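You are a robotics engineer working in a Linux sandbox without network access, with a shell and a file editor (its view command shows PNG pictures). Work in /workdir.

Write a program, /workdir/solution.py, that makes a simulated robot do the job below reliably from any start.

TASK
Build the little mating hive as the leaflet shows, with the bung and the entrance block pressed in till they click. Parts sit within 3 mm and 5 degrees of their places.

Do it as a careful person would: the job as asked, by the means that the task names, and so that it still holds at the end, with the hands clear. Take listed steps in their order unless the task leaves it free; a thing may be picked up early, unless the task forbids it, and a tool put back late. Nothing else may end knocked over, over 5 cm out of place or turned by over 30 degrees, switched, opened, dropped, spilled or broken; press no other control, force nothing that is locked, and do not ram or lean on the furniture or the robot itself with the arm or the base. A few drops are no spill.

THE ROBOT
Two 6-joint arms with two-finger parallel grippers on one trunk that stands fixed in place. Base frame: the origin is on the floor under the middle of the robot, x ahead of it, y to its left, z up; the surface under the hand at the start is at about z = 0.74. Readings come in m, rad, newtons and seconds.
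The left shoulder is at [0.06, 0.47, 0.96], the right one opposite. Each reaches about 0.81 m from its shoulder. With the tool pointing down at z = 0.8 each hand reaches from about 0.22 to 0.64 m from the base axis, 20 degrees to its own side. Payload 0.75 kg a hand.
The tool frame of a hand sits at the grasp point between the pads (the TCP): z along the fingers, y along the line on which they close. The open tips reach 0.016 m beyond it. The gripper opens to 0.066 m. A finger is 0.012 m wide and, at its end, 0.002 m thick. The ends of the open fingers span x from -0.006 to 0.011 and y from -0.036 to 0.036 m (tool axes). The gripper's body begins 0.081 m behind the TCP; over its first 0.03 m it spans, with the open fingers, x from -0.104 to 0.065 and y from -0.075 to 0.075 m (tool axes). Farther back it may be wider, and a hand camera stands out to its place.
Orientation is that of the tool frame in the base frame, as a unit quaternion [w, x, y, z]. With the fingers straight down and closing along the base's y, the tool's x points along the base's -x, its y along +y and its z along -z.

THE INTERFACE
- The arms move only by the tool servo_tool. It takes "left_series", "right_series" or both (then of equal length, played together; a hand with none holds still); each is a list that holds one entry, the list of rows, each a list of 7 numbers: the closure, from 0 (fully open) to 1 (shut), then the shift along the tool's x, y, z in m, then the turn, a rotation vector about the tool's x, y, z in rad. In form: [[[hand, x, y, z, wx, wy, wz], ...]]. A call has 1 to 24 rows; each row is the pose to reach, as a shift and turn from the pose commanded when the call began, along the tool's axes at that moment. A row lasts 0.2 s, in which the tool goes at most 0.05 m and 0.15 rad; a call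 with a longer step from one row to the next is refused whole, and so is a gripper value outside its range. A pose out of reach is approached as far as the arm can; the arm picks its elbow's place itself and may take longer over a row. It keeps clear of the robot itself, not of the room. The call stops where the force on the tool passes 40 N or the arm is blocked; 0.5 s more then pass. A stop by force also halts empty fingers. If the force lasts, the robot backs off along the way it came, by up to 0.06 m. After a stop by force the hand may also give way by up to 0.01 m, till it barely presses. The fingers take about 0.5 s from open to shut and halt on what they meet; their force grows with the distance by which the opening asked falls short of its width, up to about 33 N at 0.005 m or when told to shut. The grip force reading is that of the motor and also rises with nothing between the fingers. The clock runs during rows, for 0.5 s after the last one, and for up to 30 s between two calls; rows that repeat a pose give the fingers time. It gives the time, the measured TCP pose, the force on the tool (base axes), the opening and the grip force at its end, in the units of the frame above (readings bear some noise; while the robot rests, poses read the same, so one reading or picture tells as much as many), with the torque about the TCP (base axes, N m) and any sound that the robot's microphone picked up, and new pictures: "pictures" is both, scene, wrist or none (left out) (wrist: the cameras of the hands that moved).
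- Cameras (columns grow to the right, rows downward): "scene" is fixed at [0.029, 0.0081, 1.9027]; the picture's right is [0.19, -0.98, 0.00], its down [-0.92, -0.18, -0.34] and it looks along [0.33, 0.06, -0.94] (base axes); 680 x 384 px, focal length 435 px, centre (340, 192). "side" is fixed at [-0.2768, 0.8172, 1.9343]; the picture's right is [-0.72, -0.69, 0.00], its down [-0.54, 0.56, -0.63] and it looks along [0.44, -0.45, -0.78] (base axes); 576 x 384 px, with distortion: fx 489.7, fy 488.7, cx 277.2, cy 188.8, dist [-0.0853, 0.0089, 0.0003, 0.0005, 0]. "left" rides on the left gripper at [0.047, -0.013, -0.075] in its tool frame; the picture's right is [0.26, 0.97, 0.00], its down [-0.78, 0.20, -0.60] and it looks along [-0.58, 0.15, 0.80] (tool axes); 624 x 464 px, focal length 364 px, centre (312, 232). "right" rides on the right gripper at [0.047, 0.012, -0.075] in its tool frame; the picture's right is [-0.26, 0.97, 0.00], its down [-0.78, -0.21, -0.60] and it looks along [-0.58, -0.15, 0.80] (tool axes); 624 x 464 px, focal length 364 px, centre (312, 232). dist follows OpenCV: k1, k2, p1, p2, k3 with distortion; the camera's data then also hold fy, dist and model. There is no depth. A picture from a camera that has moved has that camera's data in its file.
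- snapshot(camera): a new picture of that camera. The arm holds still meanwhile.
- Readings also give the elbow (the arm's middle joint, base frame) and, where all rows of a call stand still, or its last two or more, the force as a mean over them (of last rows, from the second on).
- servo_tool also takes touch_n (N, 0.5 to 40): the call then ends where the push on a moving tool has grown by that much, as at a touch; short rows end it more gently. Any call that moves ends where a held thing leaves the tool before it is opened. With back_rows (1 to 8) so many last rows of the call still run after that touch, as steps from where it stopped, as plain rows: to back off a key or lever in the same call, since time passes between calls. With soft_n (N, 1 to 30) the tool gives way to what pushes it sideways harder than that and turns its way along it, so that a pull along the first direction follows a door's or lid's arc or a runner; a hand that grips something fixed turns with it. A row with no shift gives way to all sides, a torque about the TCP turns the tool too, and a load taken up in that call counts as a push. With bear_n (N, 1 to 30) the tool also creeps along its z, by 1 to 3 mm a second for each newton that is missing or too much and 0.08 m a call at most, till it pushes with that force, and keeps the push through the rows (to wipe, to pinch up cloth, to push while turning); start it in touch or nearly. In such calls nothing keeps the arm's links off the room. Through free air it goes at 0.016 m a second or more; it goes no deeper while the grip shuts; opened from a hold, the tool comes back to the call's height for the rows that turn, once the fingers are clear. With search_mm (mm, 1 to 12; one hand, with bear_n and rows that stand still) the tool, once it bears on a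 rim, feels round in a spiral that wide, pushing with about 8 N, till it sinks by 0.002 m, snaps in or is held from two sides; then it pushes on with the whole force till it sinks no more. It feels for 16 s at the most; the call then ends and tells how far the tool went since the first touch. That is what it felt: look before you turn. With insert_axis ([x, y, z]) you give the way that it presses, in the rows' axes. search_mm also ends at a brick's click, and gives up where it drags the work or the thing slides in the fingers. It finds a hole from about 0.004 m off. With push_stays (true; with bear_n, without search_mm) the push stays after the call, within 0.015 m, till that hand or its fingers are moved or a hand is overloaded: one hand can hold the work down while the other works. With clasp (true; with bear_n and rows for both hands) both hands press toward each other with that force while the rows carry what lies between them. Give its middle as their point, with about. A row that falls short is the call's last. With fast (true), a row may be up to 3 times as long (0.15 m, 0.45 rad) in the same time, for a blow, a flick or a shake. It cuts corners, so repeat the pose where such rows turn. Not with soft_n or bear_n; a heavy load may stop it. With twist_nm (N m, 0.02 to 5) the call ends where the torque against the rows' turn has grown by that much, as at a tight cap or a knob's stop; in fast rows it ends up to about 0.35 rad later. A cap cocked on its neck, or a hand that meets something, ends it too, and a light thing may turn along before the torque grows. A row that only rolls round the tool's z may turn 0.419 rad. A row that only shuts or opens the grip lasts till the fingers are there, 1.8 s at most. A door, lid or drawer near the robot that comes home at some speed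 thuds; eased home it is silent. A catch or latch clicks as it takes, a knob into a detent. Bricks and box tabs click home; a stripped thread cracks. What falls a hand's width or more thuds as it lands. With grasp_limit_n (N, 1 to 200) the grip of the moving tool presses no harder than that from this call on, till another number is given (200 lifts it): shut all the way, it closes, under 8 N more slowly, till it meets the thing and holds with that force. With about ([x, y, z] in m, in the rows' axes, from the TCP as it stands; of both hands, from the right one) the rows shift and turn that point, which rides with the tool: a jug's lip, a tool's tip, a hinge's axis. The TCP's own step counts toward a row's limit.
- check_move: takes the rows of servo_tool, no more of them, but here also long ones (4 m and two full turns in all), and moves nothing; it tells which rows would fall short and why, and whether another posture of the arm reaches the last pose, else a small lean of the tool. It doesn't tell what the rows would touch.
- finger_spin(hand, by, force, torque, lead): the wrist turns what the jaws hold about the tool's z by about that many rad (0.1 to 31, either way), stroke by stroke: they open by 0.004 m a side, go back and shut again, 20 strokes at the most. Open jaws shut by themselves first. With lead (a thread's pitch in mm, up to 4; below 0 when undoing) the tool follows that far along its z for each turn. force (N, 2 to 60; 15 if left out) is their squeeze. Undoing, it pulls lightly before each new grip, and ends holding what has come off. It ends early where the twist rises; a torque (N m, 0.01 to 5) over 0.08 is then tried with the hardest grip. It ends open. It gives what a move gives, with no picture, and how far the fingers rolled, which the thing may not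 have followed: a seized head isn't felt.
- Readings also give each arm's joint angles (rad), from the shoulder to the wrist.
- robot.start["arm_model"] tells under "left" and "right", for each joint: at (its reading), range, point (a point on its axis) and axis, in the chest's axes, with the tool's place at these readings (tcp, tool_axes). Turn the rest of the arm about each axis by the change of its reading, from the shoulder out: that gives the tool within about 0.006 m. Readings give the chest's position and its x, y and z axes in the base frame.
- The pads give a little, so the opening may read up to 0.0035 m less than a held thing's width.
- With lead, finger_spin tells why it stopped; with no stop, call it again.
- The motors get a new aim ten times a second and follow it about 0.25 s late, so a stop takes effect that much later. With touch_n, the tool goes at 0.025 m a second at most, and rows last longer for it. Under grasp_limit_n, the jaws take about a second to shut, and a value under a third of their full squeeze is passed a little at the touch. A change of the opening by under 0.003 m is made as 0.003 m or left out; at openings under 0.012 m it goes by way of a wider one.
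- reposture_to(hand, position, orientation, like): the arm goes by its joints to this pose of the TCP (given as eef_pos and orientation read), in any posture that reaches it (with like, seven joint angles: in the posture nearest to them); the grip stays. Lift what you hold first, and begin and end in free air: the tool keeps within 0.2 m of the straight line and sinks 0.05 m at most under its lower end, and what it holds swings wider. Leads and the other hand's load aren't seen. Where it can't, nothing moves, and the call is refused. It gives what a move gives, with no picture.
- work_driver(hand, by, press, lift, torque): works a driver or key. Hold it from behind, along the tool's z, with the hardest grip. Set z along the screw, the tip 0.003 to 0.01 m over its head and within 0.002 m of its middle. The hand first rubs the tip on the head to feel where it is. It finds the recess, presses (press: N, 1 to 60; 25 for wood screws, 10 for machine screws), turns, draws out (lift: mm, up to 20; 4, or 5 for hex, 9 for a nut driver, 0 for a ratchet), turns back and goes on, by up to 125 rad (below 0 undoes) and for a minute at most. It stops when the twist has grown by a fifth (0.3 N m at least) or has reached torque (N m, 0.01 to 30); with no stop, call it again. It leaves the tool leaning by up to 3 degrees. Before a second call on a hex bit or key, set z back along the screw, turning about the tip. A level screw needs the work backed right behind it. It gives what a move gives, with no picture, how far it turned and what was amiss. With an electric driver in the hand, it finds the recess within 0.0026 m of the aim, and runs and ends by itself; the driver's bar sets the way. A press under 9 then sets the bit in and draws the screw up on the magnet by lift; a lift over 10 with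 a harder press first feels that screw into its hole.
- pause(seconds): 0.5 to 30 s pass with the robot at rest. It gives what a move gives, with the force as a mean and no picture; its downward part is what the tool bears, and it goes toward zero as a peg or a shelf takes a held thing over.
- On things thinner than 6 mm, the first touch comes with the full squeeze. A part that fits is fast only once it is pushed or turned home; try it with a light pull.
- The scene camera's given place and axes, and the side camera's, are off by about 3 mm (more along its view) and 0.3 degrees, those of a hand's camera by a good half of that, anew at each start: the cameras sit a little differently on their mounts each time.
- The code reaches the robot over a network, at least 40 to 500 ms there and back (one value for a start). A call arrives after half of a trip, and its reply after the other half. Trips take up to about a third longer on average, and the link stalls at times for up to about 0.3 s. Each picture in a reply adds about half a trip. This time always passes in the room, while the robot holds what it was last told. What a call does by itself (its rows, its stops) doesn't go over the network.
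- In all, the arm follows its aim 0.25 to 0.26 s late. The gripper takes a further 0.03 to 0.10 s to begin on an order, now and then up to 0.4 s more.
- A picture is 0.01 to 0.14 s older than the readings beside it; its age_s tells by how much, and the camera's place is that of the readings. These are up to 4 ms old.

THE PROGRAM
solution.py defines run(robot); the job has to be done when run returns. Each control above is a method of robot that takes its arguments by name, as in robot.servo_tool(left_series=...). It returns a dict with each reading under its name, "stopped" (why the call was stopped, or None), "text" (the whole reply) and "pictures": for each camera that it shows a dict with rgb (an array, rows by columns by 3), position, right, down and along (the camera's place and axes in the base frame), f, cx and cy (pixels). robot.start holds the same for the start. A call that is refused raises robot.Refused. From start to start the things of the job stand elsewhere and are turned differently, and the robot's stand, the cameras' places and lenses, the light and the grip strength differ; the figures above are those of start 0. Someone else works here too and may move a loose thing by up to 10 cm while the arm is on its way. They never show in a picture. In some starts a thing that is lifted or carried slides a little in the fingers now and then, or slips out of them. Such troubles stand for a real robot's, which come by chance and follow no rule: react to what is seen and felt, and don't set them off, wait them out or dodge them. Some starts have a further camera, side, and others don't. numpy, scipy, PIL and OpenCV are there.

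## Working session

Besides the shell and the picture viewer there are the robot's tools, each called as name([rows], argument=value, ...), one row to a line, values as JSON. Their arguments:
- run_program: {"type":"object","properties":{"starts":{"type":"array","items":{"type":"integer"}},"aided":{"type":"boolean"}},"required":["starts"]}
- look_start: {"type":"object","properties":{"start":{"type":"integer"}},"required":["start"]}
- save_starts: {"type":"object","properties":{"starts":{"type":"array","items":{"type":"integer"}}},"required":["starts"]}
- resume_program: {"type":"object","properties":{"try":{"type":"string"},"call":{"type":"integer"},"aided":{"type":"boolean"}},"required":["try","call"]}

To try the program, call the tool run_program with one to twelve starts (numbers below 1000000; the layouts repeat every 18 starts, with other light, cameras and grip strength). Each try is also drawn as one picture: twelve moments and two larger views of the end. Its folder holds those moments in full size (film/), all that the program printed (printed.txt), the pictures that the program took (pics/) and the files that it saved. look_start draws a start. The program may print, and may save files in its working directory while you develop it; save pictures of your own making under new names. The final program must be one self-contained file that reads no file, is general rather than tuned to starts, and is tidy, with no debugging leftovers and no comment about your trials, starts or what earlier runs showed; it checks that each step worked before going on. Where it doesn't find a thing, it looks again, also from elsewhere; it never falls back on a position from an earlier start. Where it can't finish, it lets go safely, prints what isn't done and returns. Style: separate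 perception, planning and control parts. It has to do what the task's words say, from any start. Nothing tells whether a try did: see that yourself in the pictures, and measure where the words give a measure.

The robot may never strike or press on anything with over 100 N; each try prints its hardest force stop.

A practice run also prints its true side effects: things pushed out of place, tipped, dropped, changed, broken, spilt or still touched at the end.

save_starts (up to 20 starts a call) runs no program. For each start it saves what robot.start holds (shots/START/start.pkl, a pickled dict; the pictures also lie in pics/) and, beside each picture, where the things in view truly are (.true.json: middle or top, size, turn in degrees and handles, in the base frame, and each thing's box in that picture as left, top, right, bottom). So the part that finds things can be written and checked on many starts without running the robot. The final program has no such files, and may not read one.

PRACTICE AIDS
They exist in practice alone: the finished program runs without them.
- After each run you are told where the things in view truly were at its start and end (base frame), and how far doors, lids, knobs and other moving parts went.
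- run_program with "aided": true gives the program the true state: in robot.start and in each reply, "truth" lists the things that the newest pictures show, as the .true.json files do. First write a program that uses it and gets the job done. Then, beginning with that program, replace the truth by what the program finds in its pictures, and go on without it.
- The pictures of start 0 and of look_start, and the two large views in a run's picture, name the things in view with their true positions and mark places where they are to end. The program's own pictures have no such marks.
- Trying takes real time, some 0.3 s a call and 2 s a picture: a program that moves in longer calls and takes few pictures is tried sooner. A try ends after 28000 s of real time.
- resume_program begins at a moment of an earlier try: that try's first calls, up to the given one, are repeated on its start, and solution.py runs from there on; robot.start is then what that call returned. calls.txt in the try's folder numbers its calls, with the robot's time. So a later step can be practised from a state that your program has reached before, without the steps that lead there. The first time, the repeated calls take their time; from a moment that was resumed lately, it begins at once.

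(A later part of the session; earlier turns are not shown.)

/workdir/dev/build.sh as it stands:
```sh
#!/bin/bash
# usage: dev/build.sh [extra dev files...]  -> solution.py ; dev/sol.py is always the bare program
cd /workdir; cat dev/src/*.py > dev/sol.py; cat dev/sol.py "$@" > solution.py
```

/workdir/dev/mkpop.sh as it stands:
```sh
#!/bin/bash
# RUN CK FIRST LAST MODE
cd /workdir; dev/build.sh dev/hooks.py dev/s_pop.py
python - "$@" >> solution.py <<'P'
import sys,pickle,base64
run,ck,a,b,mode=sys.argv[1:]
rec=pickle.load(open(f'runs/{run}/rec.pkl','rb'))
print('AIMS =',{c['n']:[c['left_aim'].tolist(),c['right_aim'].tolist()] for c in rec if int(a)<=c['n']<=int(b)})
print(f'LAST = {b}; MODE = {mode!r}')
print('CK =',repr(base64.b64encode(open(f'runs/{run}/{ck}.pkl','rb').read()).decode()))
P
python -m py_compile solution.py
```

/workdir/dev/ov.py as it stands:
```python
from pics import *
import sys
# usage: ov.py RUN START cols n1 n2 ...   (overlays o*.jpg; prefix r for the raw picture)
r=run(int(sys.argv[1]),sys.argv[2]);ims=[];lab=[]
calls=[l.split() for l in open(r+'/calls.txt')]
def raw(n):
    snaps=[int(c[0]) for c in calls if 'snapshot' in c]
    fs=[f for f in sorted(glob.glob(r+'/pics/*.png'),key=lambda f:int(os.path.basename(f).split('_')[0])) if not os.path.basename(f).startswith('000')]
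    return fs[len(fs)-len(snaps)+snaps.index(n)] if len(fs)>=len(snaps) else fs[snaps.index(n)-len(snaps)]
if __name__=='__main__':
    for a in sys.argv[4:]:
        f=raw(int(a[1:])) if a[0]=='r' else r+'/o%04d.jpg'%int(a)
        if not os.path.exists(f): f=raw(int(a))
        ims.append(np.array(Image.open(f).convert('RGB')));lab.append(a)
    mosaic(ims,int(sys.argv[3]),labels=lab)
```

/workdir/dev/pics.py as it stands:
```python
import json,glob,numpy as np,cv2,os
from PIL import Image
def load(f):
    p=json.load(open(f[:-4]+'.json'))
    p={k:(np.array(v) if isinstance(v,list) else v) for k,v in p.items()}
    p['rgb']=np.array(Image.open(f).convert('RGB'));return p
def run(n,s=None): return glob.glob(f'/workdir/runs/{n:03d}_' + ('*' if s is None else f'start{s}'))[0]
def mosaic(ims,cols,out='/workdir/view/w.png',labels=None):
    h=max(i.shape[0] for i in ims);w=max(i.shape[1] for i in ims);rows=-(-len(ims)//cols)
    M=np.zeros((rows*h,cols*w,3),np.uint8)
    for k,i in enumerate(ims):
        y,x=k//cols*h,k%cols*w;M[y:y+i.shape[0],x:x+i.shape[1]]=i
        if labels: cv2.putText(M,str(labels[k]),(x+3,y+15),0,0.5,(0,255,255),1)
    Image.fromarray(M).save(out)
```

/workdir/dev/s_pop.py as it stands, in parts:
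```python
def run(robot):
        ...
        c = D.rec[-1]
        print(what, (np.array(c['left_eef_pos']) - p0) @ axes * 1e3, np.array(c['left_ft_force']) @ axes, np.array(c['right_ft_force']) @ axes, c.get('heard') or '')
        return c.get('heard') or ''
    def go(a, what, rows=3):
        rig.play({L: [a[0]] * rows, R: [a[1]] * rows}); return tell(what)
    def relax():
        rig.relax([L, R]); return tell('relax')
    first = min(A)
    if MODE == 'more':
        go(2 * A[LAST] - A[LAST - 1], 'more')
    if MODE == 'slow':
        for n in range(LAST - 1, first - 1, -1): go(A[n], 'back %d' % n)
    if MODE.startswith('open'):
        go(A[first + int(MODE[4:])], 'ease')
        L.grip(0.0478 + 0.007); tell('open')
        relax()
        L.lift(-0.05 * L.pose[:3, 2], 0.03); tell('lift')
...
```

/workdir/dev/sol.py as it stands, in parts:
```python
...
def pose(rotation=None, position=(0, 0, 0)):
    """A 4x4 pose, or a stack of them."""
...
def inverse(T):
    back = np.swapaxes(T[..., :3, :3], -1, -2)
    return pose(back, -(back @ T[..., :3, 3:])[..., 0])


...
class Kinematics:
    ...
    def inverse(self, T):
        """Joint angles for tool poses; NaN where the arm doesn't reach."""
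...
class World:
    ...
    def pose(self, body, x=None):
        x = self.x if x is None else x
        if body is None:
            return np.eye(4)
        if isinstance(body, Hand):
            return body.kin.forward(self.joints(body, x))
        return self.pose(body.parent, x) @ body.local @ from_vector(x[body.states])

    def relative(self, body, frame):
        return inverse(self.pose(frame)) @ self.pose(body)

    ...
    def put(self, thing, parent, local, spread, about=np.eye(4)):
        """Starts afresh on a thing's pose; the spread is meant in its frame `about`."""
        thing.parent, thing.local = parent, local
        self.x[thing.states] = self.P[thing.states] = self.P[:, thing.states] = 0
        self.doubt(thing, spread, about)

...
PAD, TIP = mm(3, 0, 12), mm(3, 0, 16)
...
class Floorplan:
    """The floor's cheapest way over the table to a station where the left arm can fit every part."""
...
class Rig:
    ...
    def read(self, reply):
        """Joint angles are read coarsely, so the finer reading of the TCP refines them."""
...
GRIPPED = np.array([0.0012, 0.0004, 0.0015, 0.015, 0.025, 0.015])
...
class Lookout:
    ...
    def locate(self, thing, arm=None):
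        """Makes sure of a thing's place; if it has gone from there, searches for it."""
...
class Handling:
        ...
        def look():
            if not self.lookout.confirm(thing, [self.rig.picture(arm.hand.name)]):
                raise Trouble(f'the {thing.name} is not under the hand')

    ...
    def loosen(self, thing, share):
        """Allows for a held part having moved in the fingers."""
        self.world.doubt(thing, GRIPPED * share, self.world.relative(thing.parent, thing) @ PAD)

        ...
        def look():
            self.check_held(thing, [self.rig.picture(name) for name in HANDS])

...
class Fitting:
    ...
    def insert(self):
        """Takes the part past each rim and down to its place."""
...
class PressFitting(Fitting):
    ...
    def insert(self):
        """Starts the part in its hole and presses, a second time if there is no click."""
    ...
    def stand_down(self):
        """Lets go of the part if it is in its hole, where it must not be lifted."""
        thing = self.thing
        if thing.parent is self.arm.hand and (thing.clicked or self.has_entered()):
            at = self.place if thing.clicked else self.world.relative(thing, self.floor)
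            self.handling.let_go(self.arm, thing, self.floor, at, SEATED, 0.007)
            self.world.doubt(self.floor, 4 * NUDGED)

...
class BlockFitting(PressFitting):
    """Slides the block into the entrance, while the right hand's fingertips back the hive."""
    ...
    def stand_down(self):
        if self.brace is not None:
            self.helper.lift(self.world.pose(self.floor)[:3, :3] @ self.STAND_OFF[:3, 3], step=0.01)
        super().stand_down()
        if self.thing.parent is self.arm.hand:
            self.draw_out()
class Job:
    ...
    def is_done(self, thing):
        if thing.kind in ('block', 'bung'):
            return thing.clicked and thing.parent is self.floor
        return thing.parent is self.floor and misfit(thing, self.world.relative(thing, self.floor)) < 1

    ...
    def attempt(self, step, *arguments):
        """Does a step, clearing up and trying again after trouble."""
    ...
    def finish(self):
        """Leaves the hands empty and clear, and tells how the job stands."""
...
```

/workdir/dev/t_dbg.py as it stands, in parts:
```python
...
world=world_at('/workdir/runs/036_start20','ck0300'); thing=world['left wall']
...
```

resume_program(try="054_start91", call=349)

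```text
start 91: the program ran to its end; ended at 690 s after 5 calls; force stops 0; side effects: none; picture: runs/057_start91/film.png
truly, at the start (base frame, m): hive floor middle [0.479, 0.13, 0.81], turned -115.0 degrees; blue back wall middle [0.591, 0.481, 0.798], turned -84.0 degrees; white end wall middle [0.476, 0.537, 0.798], turned -84.0 degrees; white end wall middle [0.491, 0.402, 0.798], turned -84.0 degrees; yellow front wall middle [0.543, 0.476, 0.798], turned -84.0 degrees; green feeder middle [0.29, 0.137, 0.788], turned -25.0 degrees; white queen excluder middle [0.252, -0.309, 0.801], turned -96.0 degrees; small comb frame middle [0.272, -0.122, 0.805], turned -96.0 degrees; small comb frame middle [0.267, -0.169, 0.805], turned -96.0 degrees; small comb frame middle [0.262, -0.216, 0.805], turned -96.0 degrees; small comb frame middle [0.257, -0.262, 0.805], turned -96.0 degrees; crown board middle [0.306, 0.462, 0.751], turned -74.0 degrees; red hive roof middle [0.494, -0.193, 0.763], turned 177.0 degrees; red entrance block middle [0.219, 0.242, 0.748], turned -69.0 degrees; feed hole bung middle [0.296, 0.255, 0.751], turned 28.0 degrees; comb holder middle [0.262, -0.216, 0.788], turned -96.0 degrees
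truly, at the end (base frame, m): hive floor middle [0.366, 0.199, 0.81], turned -175.0 degrees; blue back wall middle [0.372, 0.129, 0.806], turned -175.0 degrees; white end wall middle [0.474, 0.194, 0.806], turned -84.0 degrees; white end wall middle [0.261, 0.175, 0.806], turned -85.0 degrees; yellow front wall middle [0.363, 0.239, 0.806], turned -175.0 degrees; green feeder middle [0.236, 0.04, 0.788], turned 180.0 degrees; white queen excluder middle [0.252, -0.309, 0.801], turned -96.0 degrees; small comb frame middle [0.272, -0.122, 0.805], turned -96.0 degrees; small comb frame middle [0.267, -0.169, 0.805], turned -96.0 degrees; small comb frame middle [0.262, -0.216, 0.805], turned -96.0 degrees; small comb frame middle [0.257, -0.262, 0.805], turned -96.0 degrees; crown board middle [0.306, 0.462, 0.751], turned -74.0 degrees; red hive roof middle [0.494, -0.193, 0.763], turned 177.0 degrees; red entrance block middle [0.362, 0.252, 0.764], turned -175.0 degrees; feed hole bung middle [0.421, 0.64, 0.751], turned -71.0 degrees; board holder middle [0.536, 0.475, 0.751], turned -84.0 degrees
ease [ 0.1 -0.   0.1] [-8.  -2.7 -3.2] [-14.2  -7.6  -1.8] 
open [-0.  -1.4 -0.1] [ 3.4 -0.6 -0.1] [-10.8  -5.   -1.5] pop
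relax [-1.1 -1.4  0.5] [-3.7  3.  -1.7] [-1.5 -0.5 -0.4] 
lift [  0.  -29.6  41.9] [-11.9   6.4 -10.3] [-1.3 -1.  -0.8] 
unbrace [  0.9 -30.3  42.9] [-10.7   6.2 -10.8] [-15.2 -15.8 -10.2]
```

```bash
cd /workdir; dev/mkpop.sh 054_start91 ck0358 343 349 slow
```

```text
(no output)
```

resume_program(try="054_start91", call=349)

```text
start 91: the program crashed; ended at 705 s after 16 calls; force stops 1, the hardest at 40 N; side effects: nuc door is still touched; picture: runs/058_start91/film.png
truly, at the start (base frame, m): hive floor middle [0.479, 0.13, 0.81], turned -115.0 degrees; blue back wall middle [0.591, 0.481, 0.798], turned -84.0 degrees; white end wall middle [0.476, 0.537, 0.798], turned -84.0 degrees; white end wall middle [0.491, 0.402, 0.798], turned -84.0 degrees; yellow front wall middle [0.543, 0.476, 0.798], turned -84.0 degrees; green feeder middle [0.29, 0.137, 0.788], turned -25.0 degrees; white queen excluder middle [0.252, -0.309, 0.801], turned -96.0 degrees; small comb frame middle [0.272, -0.122, 0.805], turned -96.0 degrees; small comb frame middle [0.267, -0.169, 0.805], turned -96.0 degrees; small comb frame middle [0.262, -0.216, 0.805], turned -96.0 degrees; small comb frame middle [0.257, -0.262, 0.805], turned -96.0 degrees; crown board middle [0.306, 0.462, 0.751], turned -74.0 degrees; red hive roof middle [0.494, -0.193, 0.763], turned 177.0 degrees; red entrance block middle [0.219, 0.242, 0.748], turned -69.0 degrees; feed hole bung middle [0.296, 0.255, 0.751], turned 28.0 degrees; comb holder middle [0.262, -0.216, 0.788], turned -96.0 degrees
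truly, at the end (base frame, m): hive floor middle [0.366, 0.198, 0.81], turned -174.0 degrees; blue back wall middle [0.372, 0.129, 0.806], turned -174.0 degrees; white end wall middle [0.474, 0.194, 0.806], turned -84.0 degrees; white end wall middle [0.261, 0.173, 0.806], turned -84.0 degrees; yellow front wall middle [0.362, 0.238, 0.806], turned -174.0 degrees; green feeder middle [0.236, 0.04, 0.788], turned 180.0 degrees; white queen excluder middle [0.252, -0.309, 0.801], turned -96.0 degrees; small comb frame middle [0.272, -0.122, 0.805], turned -96.0 degrees; small comb frame middle [0.267, -0.169, 0.805], turned -96.0 degrees; small comb frame middle [0.262, -0.216, 0.805], turned -96.0 degrees; small comb frame middle [0.257, -0.262, 0.805], turned -96.0 degrees; crown board middle [0.306, 0.462, 0.751], turned -74.0 degrees; red hive roof middle [0.494, -0.193, 0.763], turned 177.0 degrees; red entrance block middle [0.36, 0.251, 0.765], turned -174.0 degrees; feed hole bung middle [0.421, 0.64, 0.751], turned -71.0 degrees; board holder middle [0.536, 0.475, 0.751], turned -84.0 degrees
back 348 [ 0.2 -0.   0.1] [ -1.4 -17.1  -5.7] [ 1.5 16.7 -3.6] 
back 347 [0.3 0.1 0.1] [ -2.8 -12.9  -0.9] [-1.2 11.9 -3.6] 
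back 346 [0.1 0.3 0.3] [ -5.8 -11.3   0.6] [-2.3 10.1 -3.3] 
back 345 [0.2 0.2 0.3] [-3.7 -6.1 -2. ] [-8.6  1.6 -3.3] 
back 344 [0.2 0.2 0.3] [-6.3 -5.   0.5] [-1.8  7.2 -2.8] 
back 343 [ 1. -1.  0.] [ 2.7 -2.5 -0.6] [-4.5 -1.2 -3.4] pop
relax [-0.3 -1.1  0.7] [-4.   1.6 -0.7] [-9.6 -9.8 -3. ] 
press 343 [ 0.6 -0.9  0.4] [-1.8 -2.2 -1.4] [-11.   -9.2   0.1] 
press 344 [ 0.5 -0.8  0.4] [-2.3 -6.2  1.6] [-9.5 -4.5  0.2] 
press 345 [-0.1 -0.4  0.1] [-7.3 -8.1 -0.3] [-4.4  3.2 -1.1] 
press 346 [ 0.4 -0.4 -0.1] [-0.1 -9.6 -4. ] [ 1.7 10.9 -0.6] 
press 347 [ 1.  -0.7 -0.1] [  0.7 -13.   -5.3] [ 7.6 20.8  0.4] 
press 348 [ 1.1 -0.6 -0.1] [  0.5 -17.3  -5.2] [-0.3 16.4 -0.1] 
press 349 [ 1.5 -0.3  0.1] [ -0.6 -20.5  -3.4] [ 7.3 27.1  0. ] 
press 350 [ 1.6 -0.3  0.1] [ -2.4 -25.2  -5.5] [14.4 36.4  0. ] 
Traceback (most recent call last):
  File "solution.py", line 3353, in run
    if 'snap' in go(A[n] if n <= LAST else A[LAST] + (n - LAST) * (A[LAST] - A[LAST - 1]), 'press %d' % n): break
                 ~~^^^^^^^^^^^^^^^^^^^^^^^^^^^^^^^^^^^^^^^^^^^^^^^^^^^^^^^^^^^^^^^^^^^^^^^^^^^^^^^^^^^^^^^
  File "solution.py", line 3334, in go
    rig.play({L: [a[0]] * rows, R: [a[1]] * rows}); return tell(what)
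    ~~~~~~~~^^^^^^^^^^^^^^^^^^^^^^^^^^^^^^^^^^^^^^
  File "solution.py", line 3140, in play
    try: _play(s, aims, **o)
         ~~~~~^^^^^^^^^^^^^^
  File "solution.py", line 1994, in play
    raise Stopped(reply['stopped'] or 'a move has fallen short')
sol.Stopped: stopped in row 3 (right hand): the force on the tool passed its limit at 40 N (the readings are from after the stop); the commanded pose is now the measured one
```

```bash
cd /workdir; dev/mkpop.sh 054_start91 ck0358 343 349 more
```

```text
(no output)
```

resume_program(try="054_start91", call=349)

```text
start 91: the program ran to its end; ended at 694 s after 9 calls; force stops 0; side effects: nuc front is still touched; nuc door is still touched; picture: runs/059_start91/film.png
truly, at the start (base frame, m): hive floor middle [0.479, 0.13, 0.81], turned -115.0 degrees; blue back wall middle [0.591, 0.481, 0.798], turned -84.0 degrees; white end wall middle [0.476, 0.537, 0.798], turned -84.0 degrees; white end wall middle [0.491, 0.402, 0.798], turned -84.0 degrees; yellow front wall middle [0.543, 0.476, 0.798], turned -84.0 degrees; green feeder middle [0.29, 0.137, 0.788], turned -25.0 degrees; white queen excluder middle [0.252, -0.309, 0.801], turned -96.0 degrees; small comb frame middle [0.272, -0.122, 0.805], turned -96.0 degrees; small comb frame middle [0.267, -0.169, 0.805], turned -96.0 degrees; small comb frame middle [0.262, -0.216, 0.805], turned -96.0 degrees; small comb frame middle [0.257, -0.262, 0.805], turned -96.0 degrees; crown board middle [0.306, 0.462, 0.751], turned -74.0 degrees; red hive roof middle [0.494, -0.193, 0.763], turned 177.0 degrees; red entrance block middle [0.219, 0.242, 0.748], turned -69.0 degrees; feed hole bung middle [0.296, 0.255, 0.751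], turned 28.0 degrees; comb holder middle [0.262, -0.216, 0.788], turned -96.0 degrees
truly, at the end (base frame, m): hive floor middle [0.367, 0.199, 0.81], turned -175.0 degrees; blue back wall middle [0.372, 0.129, 0.806], turned -175.0 degrees; white end wall middle [0.474, 0.194, 0.806], turned -84.0 degrees; white end wall middle [0.262, 0.174, 0.806], turned -85.0 degrees; yellow front wall middle [0.363, 0.239, 0.807], turned -175.0 degrees; green feeder middle [0.236, 0.04, 0.788], turned 180.0 degrees; white queen excluder middle [0.252, -0.309, 0.801], turned -96.0 degrees; small comb frame middle [0.272, -0.122, 0.805], turned -96.0 degrees; small comb frame middle [0.267, -0.169, 0.805], turned -96.0 degrees; small comb frame middle [0.262, -0.216, 0.805], turned -96.0 degrees; small comb frame middle [0.257, -0.262, 0.805], turned -96.0 degrees; crown board middle [0.306, 0.462, 0.751], turned -74.0 degrees; red hive roof middle [0.494, -0.193, 0.763], turned 177.0 degrees; red entrance block middle [0.362, 0.251, 0.765], turned -175.0 degrees; feed hole bung middle [0.421, 0.64, 0.751], turned -71.0 degrees; board holder middle [0.536, 0.475, 0.751], turned -84.0 degrees
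more [0.2 0.1 0.1] [  0.6 -24.9  -4.5] [ 2.7 23.2  0.2] 
relax [-0.8 -0.9  0.3] [-4.6  1.2 -2. ] [-1.   1.1 -0.8] pop
press 343 [-0.2 -1.   0.2] [-4.  -1.  -3.6] [-4.5  0.5 -3.8] 
press 344 [-0.1 -0.9  0.1] [-3.8 -4.  -4.5] [-8.  -1.  -4.2] 
press 345 [-0.2 -0.7  0.3] [-4.5 -9.6 -0.1] [-9.   3.1 -3.2] 
press 346 [-0.2 -0.7  0.3] [ -0.5 -16.6  -0.5] [ 1.5 12.9 -4.6] 
press 347 [-0.  -0.1  0.1] [ -0.3 -16.7   1.2] [-3.1  9.6 -3.6] snap
relax [-0.5 -0.   0.7] [-1.7 -0.7  1.3] [-9.2 -8.5 -3. ] 
wait [-0.5 -0.   0.7] [-3.4  2.2  0.2] [-9.1 -7.2 -3.3]
```

```bash
cd /workdir; grep -n "block\|front" dev/src/20_models.py dev/src/45_plans.py dev/src/40_planning.py | cut -c1-200; for r in 054_start91 051_start77 030_start50 030_start46 029_start39 029_start37 027_start49; do echo $r; grep -B3 -m1 "heard: snap" runs/$r/log.txt | grep offset; done; echo; for r in runs/05[124]_start*; do echo $(basename $r) $(grep -B3 -m1 "heard: snap" $r/log.txt | grep offset | cut -d' ' -f3-) $(grep -m1 " press " $r/log.txt | tr '|' '\n' | grep -c .) $(grep -m1 " press " $r/log.txt | tr '|' '\n' | tail -3| tr '\n' '|'); done
```

```text
dev/src/20_models.py:136:    'front wall': long_wall_shape(1, 'yellow', [(-20.3, 20.3, -4.5, 4.5, 3.2, 13.2, None)]),
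dev/src/20_models.py:138:    'block': Shape([(-24, 24, -16, 0, 0, 16, 'red'), (-19.7, 19.7, 0, 9, 4, 12.2, 'pine')]),
dev/src/20_models.py:161:    ('front wall', 'front wall', mm(0, -59.8, 15.8)),
dev/src/20_models.py:162:    ('block', 'block', mm(0, -64.3, 15.8)),
dev/src/20_models.py:179:    'front wall': ('rack', mm(0, 0, 8)),
dev/src/45_plans.py:54:    ('front wall', 17, [(4, 4, 77, 0)], (0,), range(-30, 31, 10)),
dev/src/45_plans.py:56:    ('block', 48, [(0, -9, 9, 0)], (90,), range(-40, 41, 8)),
dev/src/45_plans.py:66:GATES = {'back wall': [0.124], 'front wall': [0.124], 'end wall': [0.124], 'block': [0.0],
dev/src/45_plans.py:219:    MOVABLE = {'crown': 0.9, 'feeder': 0.3, 'block': 0.3, 'bung': 0.3}
dev/src/45_plans.py:239:        names = ('back wall', 'left wall', 'right wall', 'front wall', 'block', 'feeder')
dev/src/45_plans.py:252:        outside = np.maximum(world.front_edge + 0.005 - apply(floors, base)[..., 0].min(-1), 0)
dev/src/45_plans.py:288:        """The ground that a thing has to leave to the floor, and to the hand that fits the block."""
dev/src/45_plans.py:320:    keep = np.isfinite(cost) & (xs.min(0) > world.front_edge + 0.015) & (ys.max(0) < world.left_edge - 0.02)
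054_start91
342 669s    offset [-0.1 -0.8 -3.9  0.8 -5.9 -0.7]
051_start77
301 537s    offset [-0.6 -6.4 -3.  -5.5  0.7  9.9]
030_start50
301 610s    offset [ 1.4 -1.7 -3.8  1.1 -5.4  2.6]
030_start46
394 580s   offset [-1.9  1.5 -1.5 -8.4 -9.  32.5]
029_start39
387 581s    offset [ 0.  -6.  -2.5 -0.5 -9.7 11.7]
029_start37
284 591s    offset [ 0.6 -0.7 -3.6  1.1 -1.4 -0.2]
027_start49
429 721s    offset [ 0.4 -3.1 -2.5 -1.9 -1.8  3.8]

051_start69 0
051_start70 offset [-1.4 -7.1 -2.3 3.4 -7.1 6.4] 8 7.5 [-23 12] | 8.6 [-27 22]snap | 8.4 [ 0 -1]|
051_start71 offset [-1.5 -7.3 -1.6 2.9 -0.4 15. ] 5 6.5 [-15 5] | 7.6 [-15 10]snap | 7.7 [1 9]|
051_start72 offset [ 0.5 -0.5 -3.2 1.6 -5.7 -0.5] 3 305 515s press 0.2 [-4 1] | 1.0 [-5 12]snap | 1.4 [2 0]|
051_start73 0
051_start74 offset [-0.5 -6.7 -2.6 -3.9 -2.8 13.8] 6 6.0 [-23 15] | 6.9 [-21 11]snap | 7.4 [-1 9]|
051_start75 offset [ 0.3 -0.6 -1.7 0.6 -6.7 0.4] 4 0.8 [-5 11] | 1.2 [-8 9]snap | 0.7 [-1 12]|
051_start76 offset [ 0.4 -0.1 -0.8 -0.9 -2.6 2.3] 4 0.2 [-7 -7] | 1.0 [-9 13]snap | 0.9 [2 2]|
051_start77 offset [-0.6 -6.4 -3. -5.5 0.7 9.9] 7 6.9 [-23 17] | 8.3 [-23 15]snap | 7.5 [0 2]pop|
051_start78 offset [-1.3 -7.4 -3.2 0.6 -6.3 11.1] 5 1.2 [-19 9] | 7.5 [-14 10]snap | 7.5 [ 2 -4]|
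052_start56 offset [ 0.8 -0.6 -3.3 -2.8 -4. -0.7] 7 1.3 [-18 15] | 2.0 [-21 10]snap | 1.6 [-1 2]|
052_start69 offset [ 0.3 0.1 -3.7 -1. -5.8 14. ] 6 0.3 [-16 15] | 0.8 [-21 16]snap | 1.0 [2 0]|
052_start73 offset [ 0.5 -0.8 -3.1 1.1 2.6 1.9] 6 0.2 [-18 16] | 0.8 [-22 17]snap | 0.5 [-1 -4]|
052_start79 offset [-1.3 -6.7 -2.8 -3.1 0.3 13.5] 5 6.0 [-17 5] | 7.3 [-19 6]snap | 7.5 [0 0]|
052_start80 offset [-0.1 -6.7 -4.4 -8.2 -5.3 3.5] 4 6.7 [-12 3] | 7.5 [-13 9]snap | 7.5 [-2 -1]|
052_start81 offset [-0.3 -7. -3.3 -3.2 -5.7 -0.5] 6 5.9 [-17 20] | 6.8 [-23 18]snap | 6.6 [-1 5]|
052_start82 offset [ 0.2 -1.3 -1.8 0. -2.5 0.7] 4 0.9 [-8 3] | 2.0 [-13 6]snap | 2.1 [ 1 -2]|
052_start83 offset [ 1.7 -1. -3.1 -1.4 -5. 1.4] 7 1.2 [-21 16] | 2.3 [-22 23]snap | 2.4 [1 0]|
054_start84 offset [-0.3 -6.8 -3.8 -2.1 -5.7 9.4] 5 6.9 [-14 7] | 7.5 [-16 8]snap | 7.1 [ 0 -1]|
054_start85 offset [ 1.2 -0.9 -3.4 -1.7 -3.9 3.1] 4 0.2 [-6 3] | 0.6 [-10 14]snap | 0.4 [2 3]|
054_start86 offset [ 1. -0.7 -3.2 -3.2 -2.4 -2.7] 3 358 678s press 0.3 [-7 1] | 1.6 [-6 5]snap | 1.3 [-2 1]|
054_start87 offset [ 0. 0.1 -4.2 -11.7 -5.2 -0.3] 5 0.3 [-16 13] | 1.0 [-17 14]snap | 1.1 [ 0 -2]|
054_start88 offset [-1.2 -7.2 -1.9 0. 5.3 13.6] 7 8.4 [-16 16] | 9.4 [-20 20]snap | 9.1 [-2 2]|
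054_start89 offset [-1.2 -7.3 -2.7 -4. -9.1 16.9] 5 6.8 [-13 7] | 7.7 [-15 10]snap | 7.8 [0 1]|
054_start90 offset [ 0.5 -0.4 -3.1 0.8 -3.5 -6.2] 7 1.4 [-22 19] | 2.1 [-23 13]snap | 2.2 [-2 -1]|
054_start91 offset [-0.1 -0.8 -3.9 0.8 -5.9 -0.7] 8 1.3 [-20 21] | 2.1 [-21 19]snap | 1.5 [3 0]pop|
054_start92 offset [ 0.5 -0.7 -2. -3.7 -5.5 8.3] 5 0.6 [-12 9] | 1.0 [-15 8]snap | 1.4 [2 9]|
054_start93 offset [-0.5 -6.4 -2.1 21.2 -1.9 -1.1] 5 7.3 [-11 4] | 8.4 [-13 10]snap | 8.1 [2 5]|
054_start94 offset [-0.3 -6.6 -3.1 -0.6 -9.4 -6. ] 5 7.0 [-9 16] | 7.6 [-10 13]snap | 7.5 [ 0 -4]|
054_start95 offset [-1. -7.3 -2.7 -1.2 -3.6 7.4] 4 0.3 [-17 6] | 6.5 [-11 -1]snap | 6.2 [ 1 10]|
```

```bash
cd /workdir; python - <<'EOF'
s=open('dev/s_pop.py').read()
s=s.replace("    if MODE == 'more':","""    if MODE in ('tips', 'real'):
        w, block = job.world, job.world['block']
        job.plan = Floorplan(w); rig.last_pressed = block
        w.put(block, L.hand, inverse(L.pose) @ w.pose(block), GRIPPED, w.relative(L.hand, block) @ PAD)
        f = BlockFitting(job, block); f.brace = w.relative(R.hand, job.floor)
        relax(); print('clicked', block.clicked)
        if MODE == 'real' and not block.clicked:
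            f.handling.loosen(block, 2); f.look(); f.insert()
        f.stand_down(); job.lookout.locate(job.floor, L)
        if not job.is_done(block): job.attempt(job.build, block)
        job.finish(); return
    if MODE == 'more':""",1)
open('dev/s_pop.py','w').write(s)
EOF
dev/mkpop.sh 054_start91 ck0358 343 349 tips
```

```text
(no output)
```

resume_program(try="054_start91", call=349)

```text
start 91: the program ran to its end; ended at 771 s after 37 calls; force stops 0; side effects: none; picture: runs/060_start91/film.png
truly, at the start (base frame, m): hive floor middle [0.479, 0.13, 0.81], turned -115.0 degrees; blue back wall middle [0.591, 0.481, 0.798], turned -84.0 degrees; white end wall middle [0.476, 0.537, 0.798], turned -84.0 degrees; white end wall middle [0.491, 0.402, 0.798], turned -84.0 degrees; yellow front wall middle [0.543, 0.476, 0.798], turned -84.0 degrees; green feeder middle [0.29, 0.137, 0.788], turned -25.0 degrees; white queen excluder middle [0.252, -0.309, 0.801], turned -96.0 degrees; small comb frame middle [0.272, -0.122, 0.805], turned -96.0 degrees; small comb frame middle [0.267, -0.169, 0.805], turned -96.0 degrees; small comb frame middle [0.262, -0.216, 0.805], turned -96.0 degrees; small comb frame middle [0.257, -0.262, 0.805], turned -96.0 degrees; crown board middle [0.306, 0.462, 0.751], turned -74.0 degrees; red hive roof middle [0.494, -0.193, 0.763], turned 177.0 degrees; red entrance block middle [0.219, 0.242, 0.748], turned -69.0 degrees; feed hole bung middle [0.296, 0.255, 0.751], turned 28.0 degrees; comb holder middle [0.262, -0.216, 0.788], turned -96.0 degrees
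truly, at the end (base frame, m): hive floor middle [0.367, 0.198, 0.81], turned -175.0 degrees; blue back wall middle [0.372, 0.128, 0.806], turned -175.0 degrees; white end wall middle [0.474, 0.193, 0.806], turned -84.0 degrees; white end wall middle [0.262, 0.174, 0.806], turned -85.0 degrees; yellow front wall middle [0.363, 0.238, 0.806], turned -175.0 degrees; green feeder middle [0.236, 0.04, 0.788], turned 180.0 degrees; white queen excluder middle [0.252, -0.309, 0.801], turned -96.0 degrees; small comb frame middle [0.272, -0.122, 0.805], turned -96.0 degrees; small comb frame middle [0.267, -0.169, 0.805], turned -96.0 degrees; small comb frame middle [0.262, -0.216, 0.805], turned -96.0 degrees; small comb frame middle [0.257, -0.262, 0.805], turned -96.0 degrees; crown board middle [0.306, 0.462, 0.751], turned -74.0 degrees; red hive roof middle [0.494, -0.193, 0.763], turned 177.0 degrees; red entrance block middle [0.362, 0.25, 0.764], turned -175.0 degrees; feed hole bung middle [0.421, 0.64, 0.751], turned -71.0 degrees
relax [-0.5 -0.7  0.3] [-8.4  0.7 -3.4] [-6.5 -3.2 -1.9] pop
clicked False
Not done: feeder, excluder, frame 1, frame 2, frame 3, frame 4, crown, bung, roof.
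```

```bash
cd /workdir; grep -v " fit \|s-" runs/060_start91/log.txt | cut -c1-260 | tail -30; dev/mkpop.sh 054_start91 ck0358 343 349 real
```

```text
359 683s  !! ['heard: pop']
363 691s  sight floor left
367 704s  CHECKPOINT block
367 704s  build block
367 704s   push_home
369 712s    set_brace
384 738s    !! ['heard: snap']
385 740s    press 0.3 [-5  1] | 0.6 [-9 12] | 1.0 [-12  20] | 2.0 [-14  24]snap | 1.3 [-1 12]
387 744s   sight floor left
392 758s  DONE block [-0.6  0.7 -0.7] misfit 0.47 hive 372 185 -174
```

resume_program(try="054_start91", call=349)

```text
start 91: the program ran to its end; ended at 828 s after 62 calls; force stops 0; side effects: none; picture: runs/061_start91/film.png
truly, at the start (base frame, m): hive floor middle [0.479, 0.13, 0.81], turned -115.0 degrees; blue back wall middle [0.591, 0.481, 0.798], turned -84.0 degrees; white end wall middle [0.476, 0.537, 0.798], turned -84.0 degrees; white end wall middle [0.491, 0.402, 0.798], turned -84.0 degrees; yellow front wall middle [0.543, 0.476, 0.798], turned -84.0 degrees; green feeder middle [0.29, 0.137, 0.788], turned -25.0 degrees; white queen excluder middle [0.252, -0.309, 0.801], turned -96.0 degrees; small comb frame middle [0.272, -0.122, 0.805], turned -96.0 degrees; small comb frame middle [0.267, -0.169, 0.805], turned -96.0 degrees; small comb frame middle [0.262, -0.216, 0.805], turned -96.0 degrees; small comb frame middle [0.257, -0.262, 0.805], turned -96.0 degrees; crown board middle [0.306, 0.462, 0.751], turned -74.0 degrees; red hive roof middle [0.494, -0.193, 0.763], turned 177.0 degrees; red entrance block middle [0.219, 0.242, 0.748], turned -69.0 degrees; feed hole bung middle [0.296, 0.255, 0.751], turned 28.0 degrees; comb holder middle [0.262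, -0.216, 0.788], turned -96.0 degrees
truly, at the end (base frame, m): hive floor middle [0.367, 0.198, 0.81], turned -175.0 degrees; blue back wall middle [0.373, 0.128, 0.806], turned -175.0 degrees; white end wall middle [0.474, 0.193, 0.806], turned -84.0 degrees; white end wall middle [0.262, 0.174, 0.806], turned -85.0 degrees; yellow front wall middle [0.364, 0.238, 0.806], turned -175.0 degrees; green feeder middle [0.236, 0.04, 0.788], turned 180.0 degrees; white queen excluder middle [0.252, -0.309, 0.801], turned -96.0 degrees; small comb frame middle [0.272, -0.122, 0.805], turned -96.0 degrees; small comb frame middle [0.267, -0.169, 0.805], turned -96.0 degrees; small comb frame middle [0.262, -0.216, 0.805], turned -96.0 degrees; small comb frame middle [0.257, -0.262, 0.805], turned -96.0 degrees; crown board middle [0.306, 0.462, 0.751], turned -74.0 degrees; red hive roof middle [0.494, -0.193, 0.763], turned 177.0 degrees; red entrance block middle [0.362, 0.25, 0.764], turned -175.0 degrees; feed hole bung middle [0.421, 0.64, 0.751], turned -71.0 degrees
relax [-0.5 -0.7  0.3] [-8.4  0.5 -3.3] [-9.1 -5.4 -2.7] pop
clicked False
the block is not seen.
Not done: feeder, excluder, frame 1, frame 2, frame 3, frame 4, crown, bung, roof.
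```

```bash
cd /workdir; grep -v " fit \|s-" runs/061_start91/log.txt | cut -c1-260 | tail -30
```

```text
359 683s  !! ['heard: pop']
360 683s  held moved [-2.   0.   1.6  1.2 -2.2 -2.7] w 46.8
360 683s  offset [ 2.5 -1.  -5.1 -0.9 -2.8 -1.9]
360 683s  start_in
364 690s  !! ['heard: snap']
365 692s  press 0.1 [-4  9] | 0.0 [-6 17] | -0.1 [-12  14] | 0.4 [-16  28]snap | 0.4 [1 0]
366 694s  !! ['heard: pop']
369 699s  sight floor left
373 712s  CHECKPOINT block
373 712s  build block
373 712s   push_home
375 720s    set_brace
382 734s    FAIL block [382] 0.86 chi 6/8 bl0.31x20 fl0.99x97 
382 734s    FAIL block [382] 0.85 chi 1/8 bl0.29x20 fl0.99x97 
382 734s    TROUBLE in push_home the block is not seen
383 737s  CHECKPOINT recover
383 737s  recover
391 760s  CHECKPOINT block
391 760s  build block
391 760s   push_home
392 766s    set_brace
400 781s    FAIL block [400] 0.85 chi 3/9 bl0.43x24 fl0.99x102 
400 781s    FAIL block [400] 0.86 chi 0/9 bl0.49x25 fl0.99x103 
409 795s    !! ['heard: snap']
410 797s    press 1.9 [ 1 13] | 2.4 [-3  7] | 2.4 [-6 21] | 2.7 [-9 16] | 2.9 [-13  27] | 4.0 [-18  20]snap | 2.9 [2 2]
412 801s   sight floor left
417 815s  DONE block [-0.6  1.  -0.5] misfit 0.49 hive 373 184 -174
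```

```bash
cd /workdir; grep -n "" runs/061_start91/log.txt | sed -n 8,40p | cut -c1-200; cd dev; python ov.py 61 91 2 382 r382 400 373; sed -n '/def confirm/,/^    def /p;/def locate/,/^    def [a-k]/p;/def group/,/^    def /p' src/60_lookout.py
```

```text
8:365 692s  press 0.1 [-4  9] | 0.0 [-6 17] | -0.1 [-12  14] | 0.4 [-16  28]snap | 0.4 [1 0]
9:366 694s  !! ['heard: pop']
10:369 699s  sight floor left
11:373 712s   fit floor [373] 0.91 chi 14/19 fl0.90x270 ba0.94x129 le1.00x20 ri0.99x20 fr0.97x81 
12:373 712s  CHECKPOINT block
13:373 712s  build block
14:373 712s   push_home
15:375 720s    set_brace
16:378 728s     fit floor [378] 0.97 chi 13/7 fl0.96x81 ba1.00x42 fr0.96x71 
17:382 734s    FAIL block [382] 0.86 chi 6/8 bl0.31x20 fl0.99x97 
18:382 734s    fit floor [382] 0.86 chi 6/8 fl0.99x97 bl0.31x20 
19:382 734s    FAIL block [382] 0.85 chi 1/8 bl0.29x20 fl0.99x97 
20:382 734s    s-FAIL block [382] 0.91 chi 1/10 bl0.59x21 fl0.99x97 =0
21:382 734s    TROUBLE in push_home the block is not seen
22:383 737s  CHECKPOINT recover
23:383 737s  recover
24:391 760s  CHECKPOINT block
25:391 760s  build block
26:391 760s   push_home
27:392 766s    set_brace
28:395 774s     fit floor [395] 0.97 chi 4/7 fl0.99x82 ba1.00x42 fr0.94x73 
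29:400 781s    FAIL block [400] 0.85 chi 3/9 bl0.43x24 fl0.99x102 
30:400 781s    fit floor [400] 0.85 chi 3/9 fl0.99x102 bl0.43x24 
31:400 781s    FAIL block [400] 0.86 chi 0/9 bl0.49x25 fl0.99x103 
32:400 781s    s-fit block [400] 0.89 chi 2/11 bl0.61x25 fl0.99x103 =40
33:409 795s    !! ['heard: snap']
34:410 797s    press 1.9 [ 1 13] | 2.4 [-3  7] | 2.4 [-6 21] | 2.7 [-9 16] | 2.9 [-13  27] | 4.0 [-18  20]snap | 2.9 [2 2]
35:412 801s   sight floor left
36:417 815s    fit floor [417] 0.92 chi 13/22 fl0.91x274 ba0.91x126 le1.00x20 ri0.99x21 fr0.90x75 bl0.86x17 
37:417 815s  DONE block [-0.6  1.  -0.5] misfit 0.49 hive 373 184 -174
    def group(self, thing):
        """A thing first, then all that stands together with it."""
        base = self.world.base(thing)
        return [thing] + [other for other in [base] + self.world.riders(base) if other is not thing]

    def confirm(self, thing, pictures):
    def confirm(self, thing, pictures):
        """Whether the pictures show a thing that stands about where it is thought to."""
        world, group, base = self.world, self.group(thing), self.world.base(thing)
        if world.fit(group, pictures):
            return True
        if base is thing and world.is_toppled(thing):
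            return bool(world.search(group, pictures, None, [world.pose(thing)], 0.5 * TUMBLED, thing.shape.middle))
        if base is not thing:
            leans = np.array([0, -0.09, 0.09] if base.kind == 'rack' else [0])
            return self.confirm(base, pictures) and bool(
                world.fit(group, pictures)
                or world.search(group, pictures, base, world.relative(thing, base) @ turn(0, leans), ASKEW)
                or self.follow_riders(base, pictures) and world.fit(group, pictures))
        if (world.search(group, pictures, None, self.either_way(thing, world.pose(thing)), 1.5 * LYING)
                or self.follow_riders(thing, pictures)):
            return True
        score, at = self.detect(Survey(pictures[0], world.camera(pictures[0])), thing, world.pose(thing))
        return score > self.LIKELY and bool(world.search(group, pictures, None, self.either_way(thing, at), LYING))

    def follow_riders(self, stand, pictures):
    def locate(self, thing, arm=None):
        """Makes sure of a thing's place; if it has gone from there, searches for it."""
        if not self.sight(thing, arm):
            base = self.world.base(thing)
            if self.world.is_toppled(thing) or base is not thing and self.sight(base, arm):
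                self.world.forget(thing)
            else:
                self.hunt(base)
            raise Trouble(f'the {thing.name} was not where it had been')

    def hunt(self, thing):Traceback (most recent call last):
  File "/workdir/dev/ov.py", line 12, in <module>
    f=raw(int(a[1:])) if a[0]=='r' else r+'/o%04d.jpg'%int(a)
      ~~~^^^^^^^^^^^^
  File "/workdir/dev/ov.py", line 9, in raw
    return fs[len(fs)-len(snaps)+snaps.index(n)] if len(fs)>=len(snaps) else fs[snaps.index(n)-len(snaps)]
                                                                                ~~~~~~~~~~~^^^
ValueError: 382 is not in list
```

```bash
cd /workdir/dev; python ov.py 61 91 2 382 400 373 417; ls ../view
```

```text
scenes0.png
scenes1.png
scenes2.png
w.png
w0.png
w1.png
w2.png
w25.png
w41.png
```

View /workdir/view/w.png

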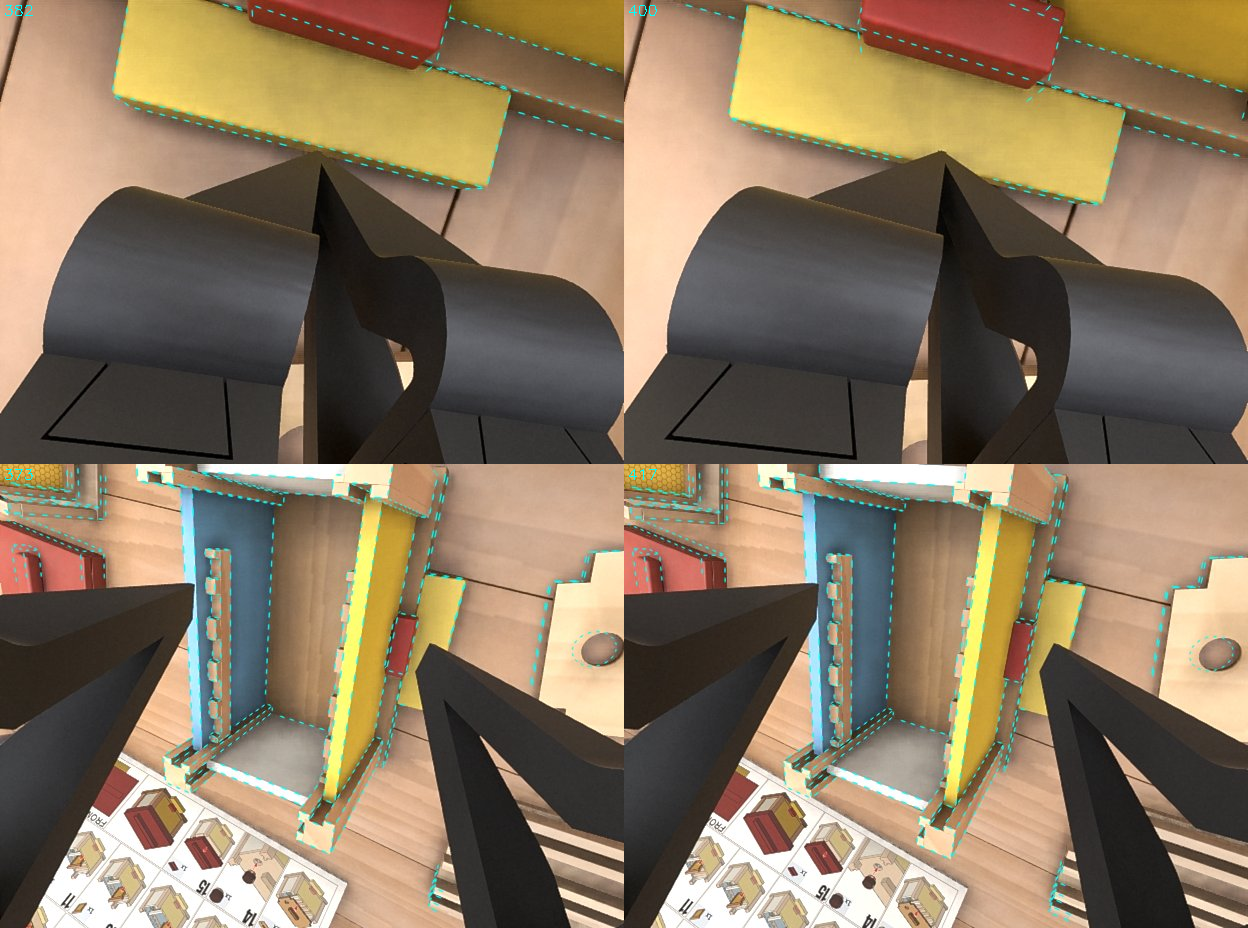

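```bash
cd /workdir/dev; sed -n '/def sight/,$p' src/60_lookout.py
```

```text
    def sight(self, thing, arm=None, tried=None):
        """Looks at a thing with a hand's camera, from several places if need be. Tells whether it is there."""
        world, tried = self.world, [] if tried is None else tried
        if arm is None:
            arm = self.nearest_arm(world.pose(thing)[:3, 3])
        self.clear_for(arm)
        for _ in range(3):
            self.view_thing(arm, thing, tried)
            tried.append(arm.q)
            pictures = [self.rig.picture(arm.hand.name)]
            if self.confirm(thing, pictures):
                guesses = self.either_way(thing, world.pose(thing))
                if thing.parent is None and len(guesses) > 1 and not world.is_toppled(thing):
                    world.search(self.group(thing), pictures, None, guesses, 0.3 * LYING)
                return True
        return False

    def check_roll(self, wall, place, arm):
        """Notes if an end wall stands on its side in the hive: it is just a little wider than high."""
        world, guesses = self.world, [place, place @ mm(z=51) @ turn(1, np.pi / 2) @ mm(z=-50)]
        lead, views = 0.0, []
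        while len(views) < 4 and -2 < lead < 6:
            if views:
                self.view_thing(arm, wall, views)
            views.append(arm.q)
            group, pictures = self.group(wall), [self.rig.picture(name) for name in HANDS]
            fits = np.array([world.trial(group, pictures, wall.parent, guess, SNUG, inverse(guess) @ place)[0]
                             for guess in guesses])
            lead += (fits[1] - fits[0]) * fits.all()
        if lead > 3:
            world.put(wall, wall.parent, guesses[1], SEATED, wall.shape.middle)

    def locate(self, thing, arm=None):
        """Makes sure of a thing's place; if it has gone from there, searches for it."""
        if not self.sight(thing, arm):
            base = self.world.base(thing)
            if self.world.is_toppled(thing) or base is not thing and self.sight(base, arm):
                self.world.forget(thing)
            else:
                self.hunt(base)
            raise Trouble(f'the {thing.name} was not where it had been')

    def hunt(self, thing):
        """Searches the whole table for a thing: with the scene camera, then with the hands' cameras."""
        world, last, ruled_out = self.world, self.world.pose(thing), []
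        self.park()
        spots = sorted(([0.42, y, TABLE] for y in (-0.3, -0.05, 0.2, 0.48)), key=lambda p: abs(p[1] - last[1, 3]))
        for spot in [None] + spots:
            camera = 'scene'
            if spot:
                camera = 'left' if spot[1] > 0 else 'right'
                self.clear_for(self.rig.arms[camera])
                self.view(self.rig.arms[camera], np.array([spot]), 0.36, 1.3)
            survey = self.survey(camera)
            for around in [last] + [None] * (1 if spot else 3):
                score, at = self.detect(survey, thing, around, ruled_out=ruled_out)
                if score > self.LIKELY:
                    world.put(thing, None, at, LYING)
                    if self.sight(thing):
                        return
                    ruled_out.append(at)
        world.put(thing, None, last, LYING)
        raise Trouble(f'the {thing.name} cannot be found')

    def find_fallen(self, thing):
        """Looks for a part that has got away: in the stand or hive that it was over, under there, then farther off."""
        world, last = self.world, thing.last_seen
        under = np.r_[(last @ thing.shape.middle)[:2, 3], TABLE + 0.02]
        around = np.clip(under + 0.17 * np.c_[CORNERS, np.zeros(4)], (0.3, -0.5, 0), (0.65, 0.65, 1))
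        is_found = False
        try:
            is_found = (self.find_seated(thing, last) or self.find_tumbled(thing, last, under, 4)
                        or self.find_standing(thing, last)
                        or any(self.find_tumbled(thing, last, spot, 2) for spot in around))
        finally:
            if not is_found:
                world.forget(thing)
                thing.last_seen = last
        if not is_found:
            raise Trouble(f'the {thing.name} cannot be found')

    def find_standing(self, thing, last):
        """Searches the whole table for a part that may have landed upright."""
        if thing.kind != 'excluder':
            with contextlib.suppress(Trouble):
                self.world.put(thing, None, upright(thing, last), LYING)
                self.hunt(thing)
                return can_rest(self.world, thing, self.world.pose(thing), 0.004)
        return False

    def find_seated(self, thing, last):
        """Looks whether a part has dropped into the place in the hive or stand that it was over."""
        world = self.world
        for name, seat in [('floor', PLACES[thing.name])] + [SLOTS[name] for name in SLOTS if name == thing.name]:
            over = inverse(world.pose(world[name])) @ last
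            if np.linalg.norm((over - seat)[:2, 3]) < 0.04:
                world.forget(thing)
                world.doubt(world[name], 0.5 * LYING)
                if self.sight(world[name]):
                    world.put(thing, world[name], shift(*over[:2, 3], seat[2, 3]) @ turn(2, yaw_of(over)), ASKEW)
                    arm = self.nearest_arm(last[:3, 3])
                    if self.sight(thing, arm) and world.fit([thing], [self.rig.picture(arm.hand.name)], 0.76):
                        return True
        return False

    def find_tumbled(self, thing, last, spot, looks):
        """Searches the table around a spot for a part, however it may lie."""
        world, middle, arm, aim, tried = self.world, thing.shape.middle, self.nearest_arm(spot), spot, []
        self.clear_for(arm)
        for _ in range(looks):
            world.forget(thing)
            self.view(arm, aim + 0.07 * np.c_[CORNERS + [(0, 0)], np.zeros(5)], 0.3, 1.3, avoid=tried)
            tried.append(arm.q)
            pictures = [self.rig.picture(arm.hand.name)]
            survey = Survey(pictures[0], world.camera(pictures[0]))
            guesses, odds = tumbled_guesses(world, thing, survey, spot), lambda: fall_odds(world, thing, survey, last)
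            aim = (guesses[0] @ middle)[:3, 3] if guesses and aim is spot else spot
            if world.search([thing], pictures, None, guesses, TUMBLED, middle, odds):
                views = [arm.q]
                is_seen = all(self.sight(thing, arm, views) for _ in range(2))
                if is_seen and can_rest(world, thing, world.pose(thing), 0.004):
                    if not world.is_toppled(thing):
                        world.put(thing, None, upright(thing, world.pose(thing)), 0.5 * LYING)
                    return True
        return False
```

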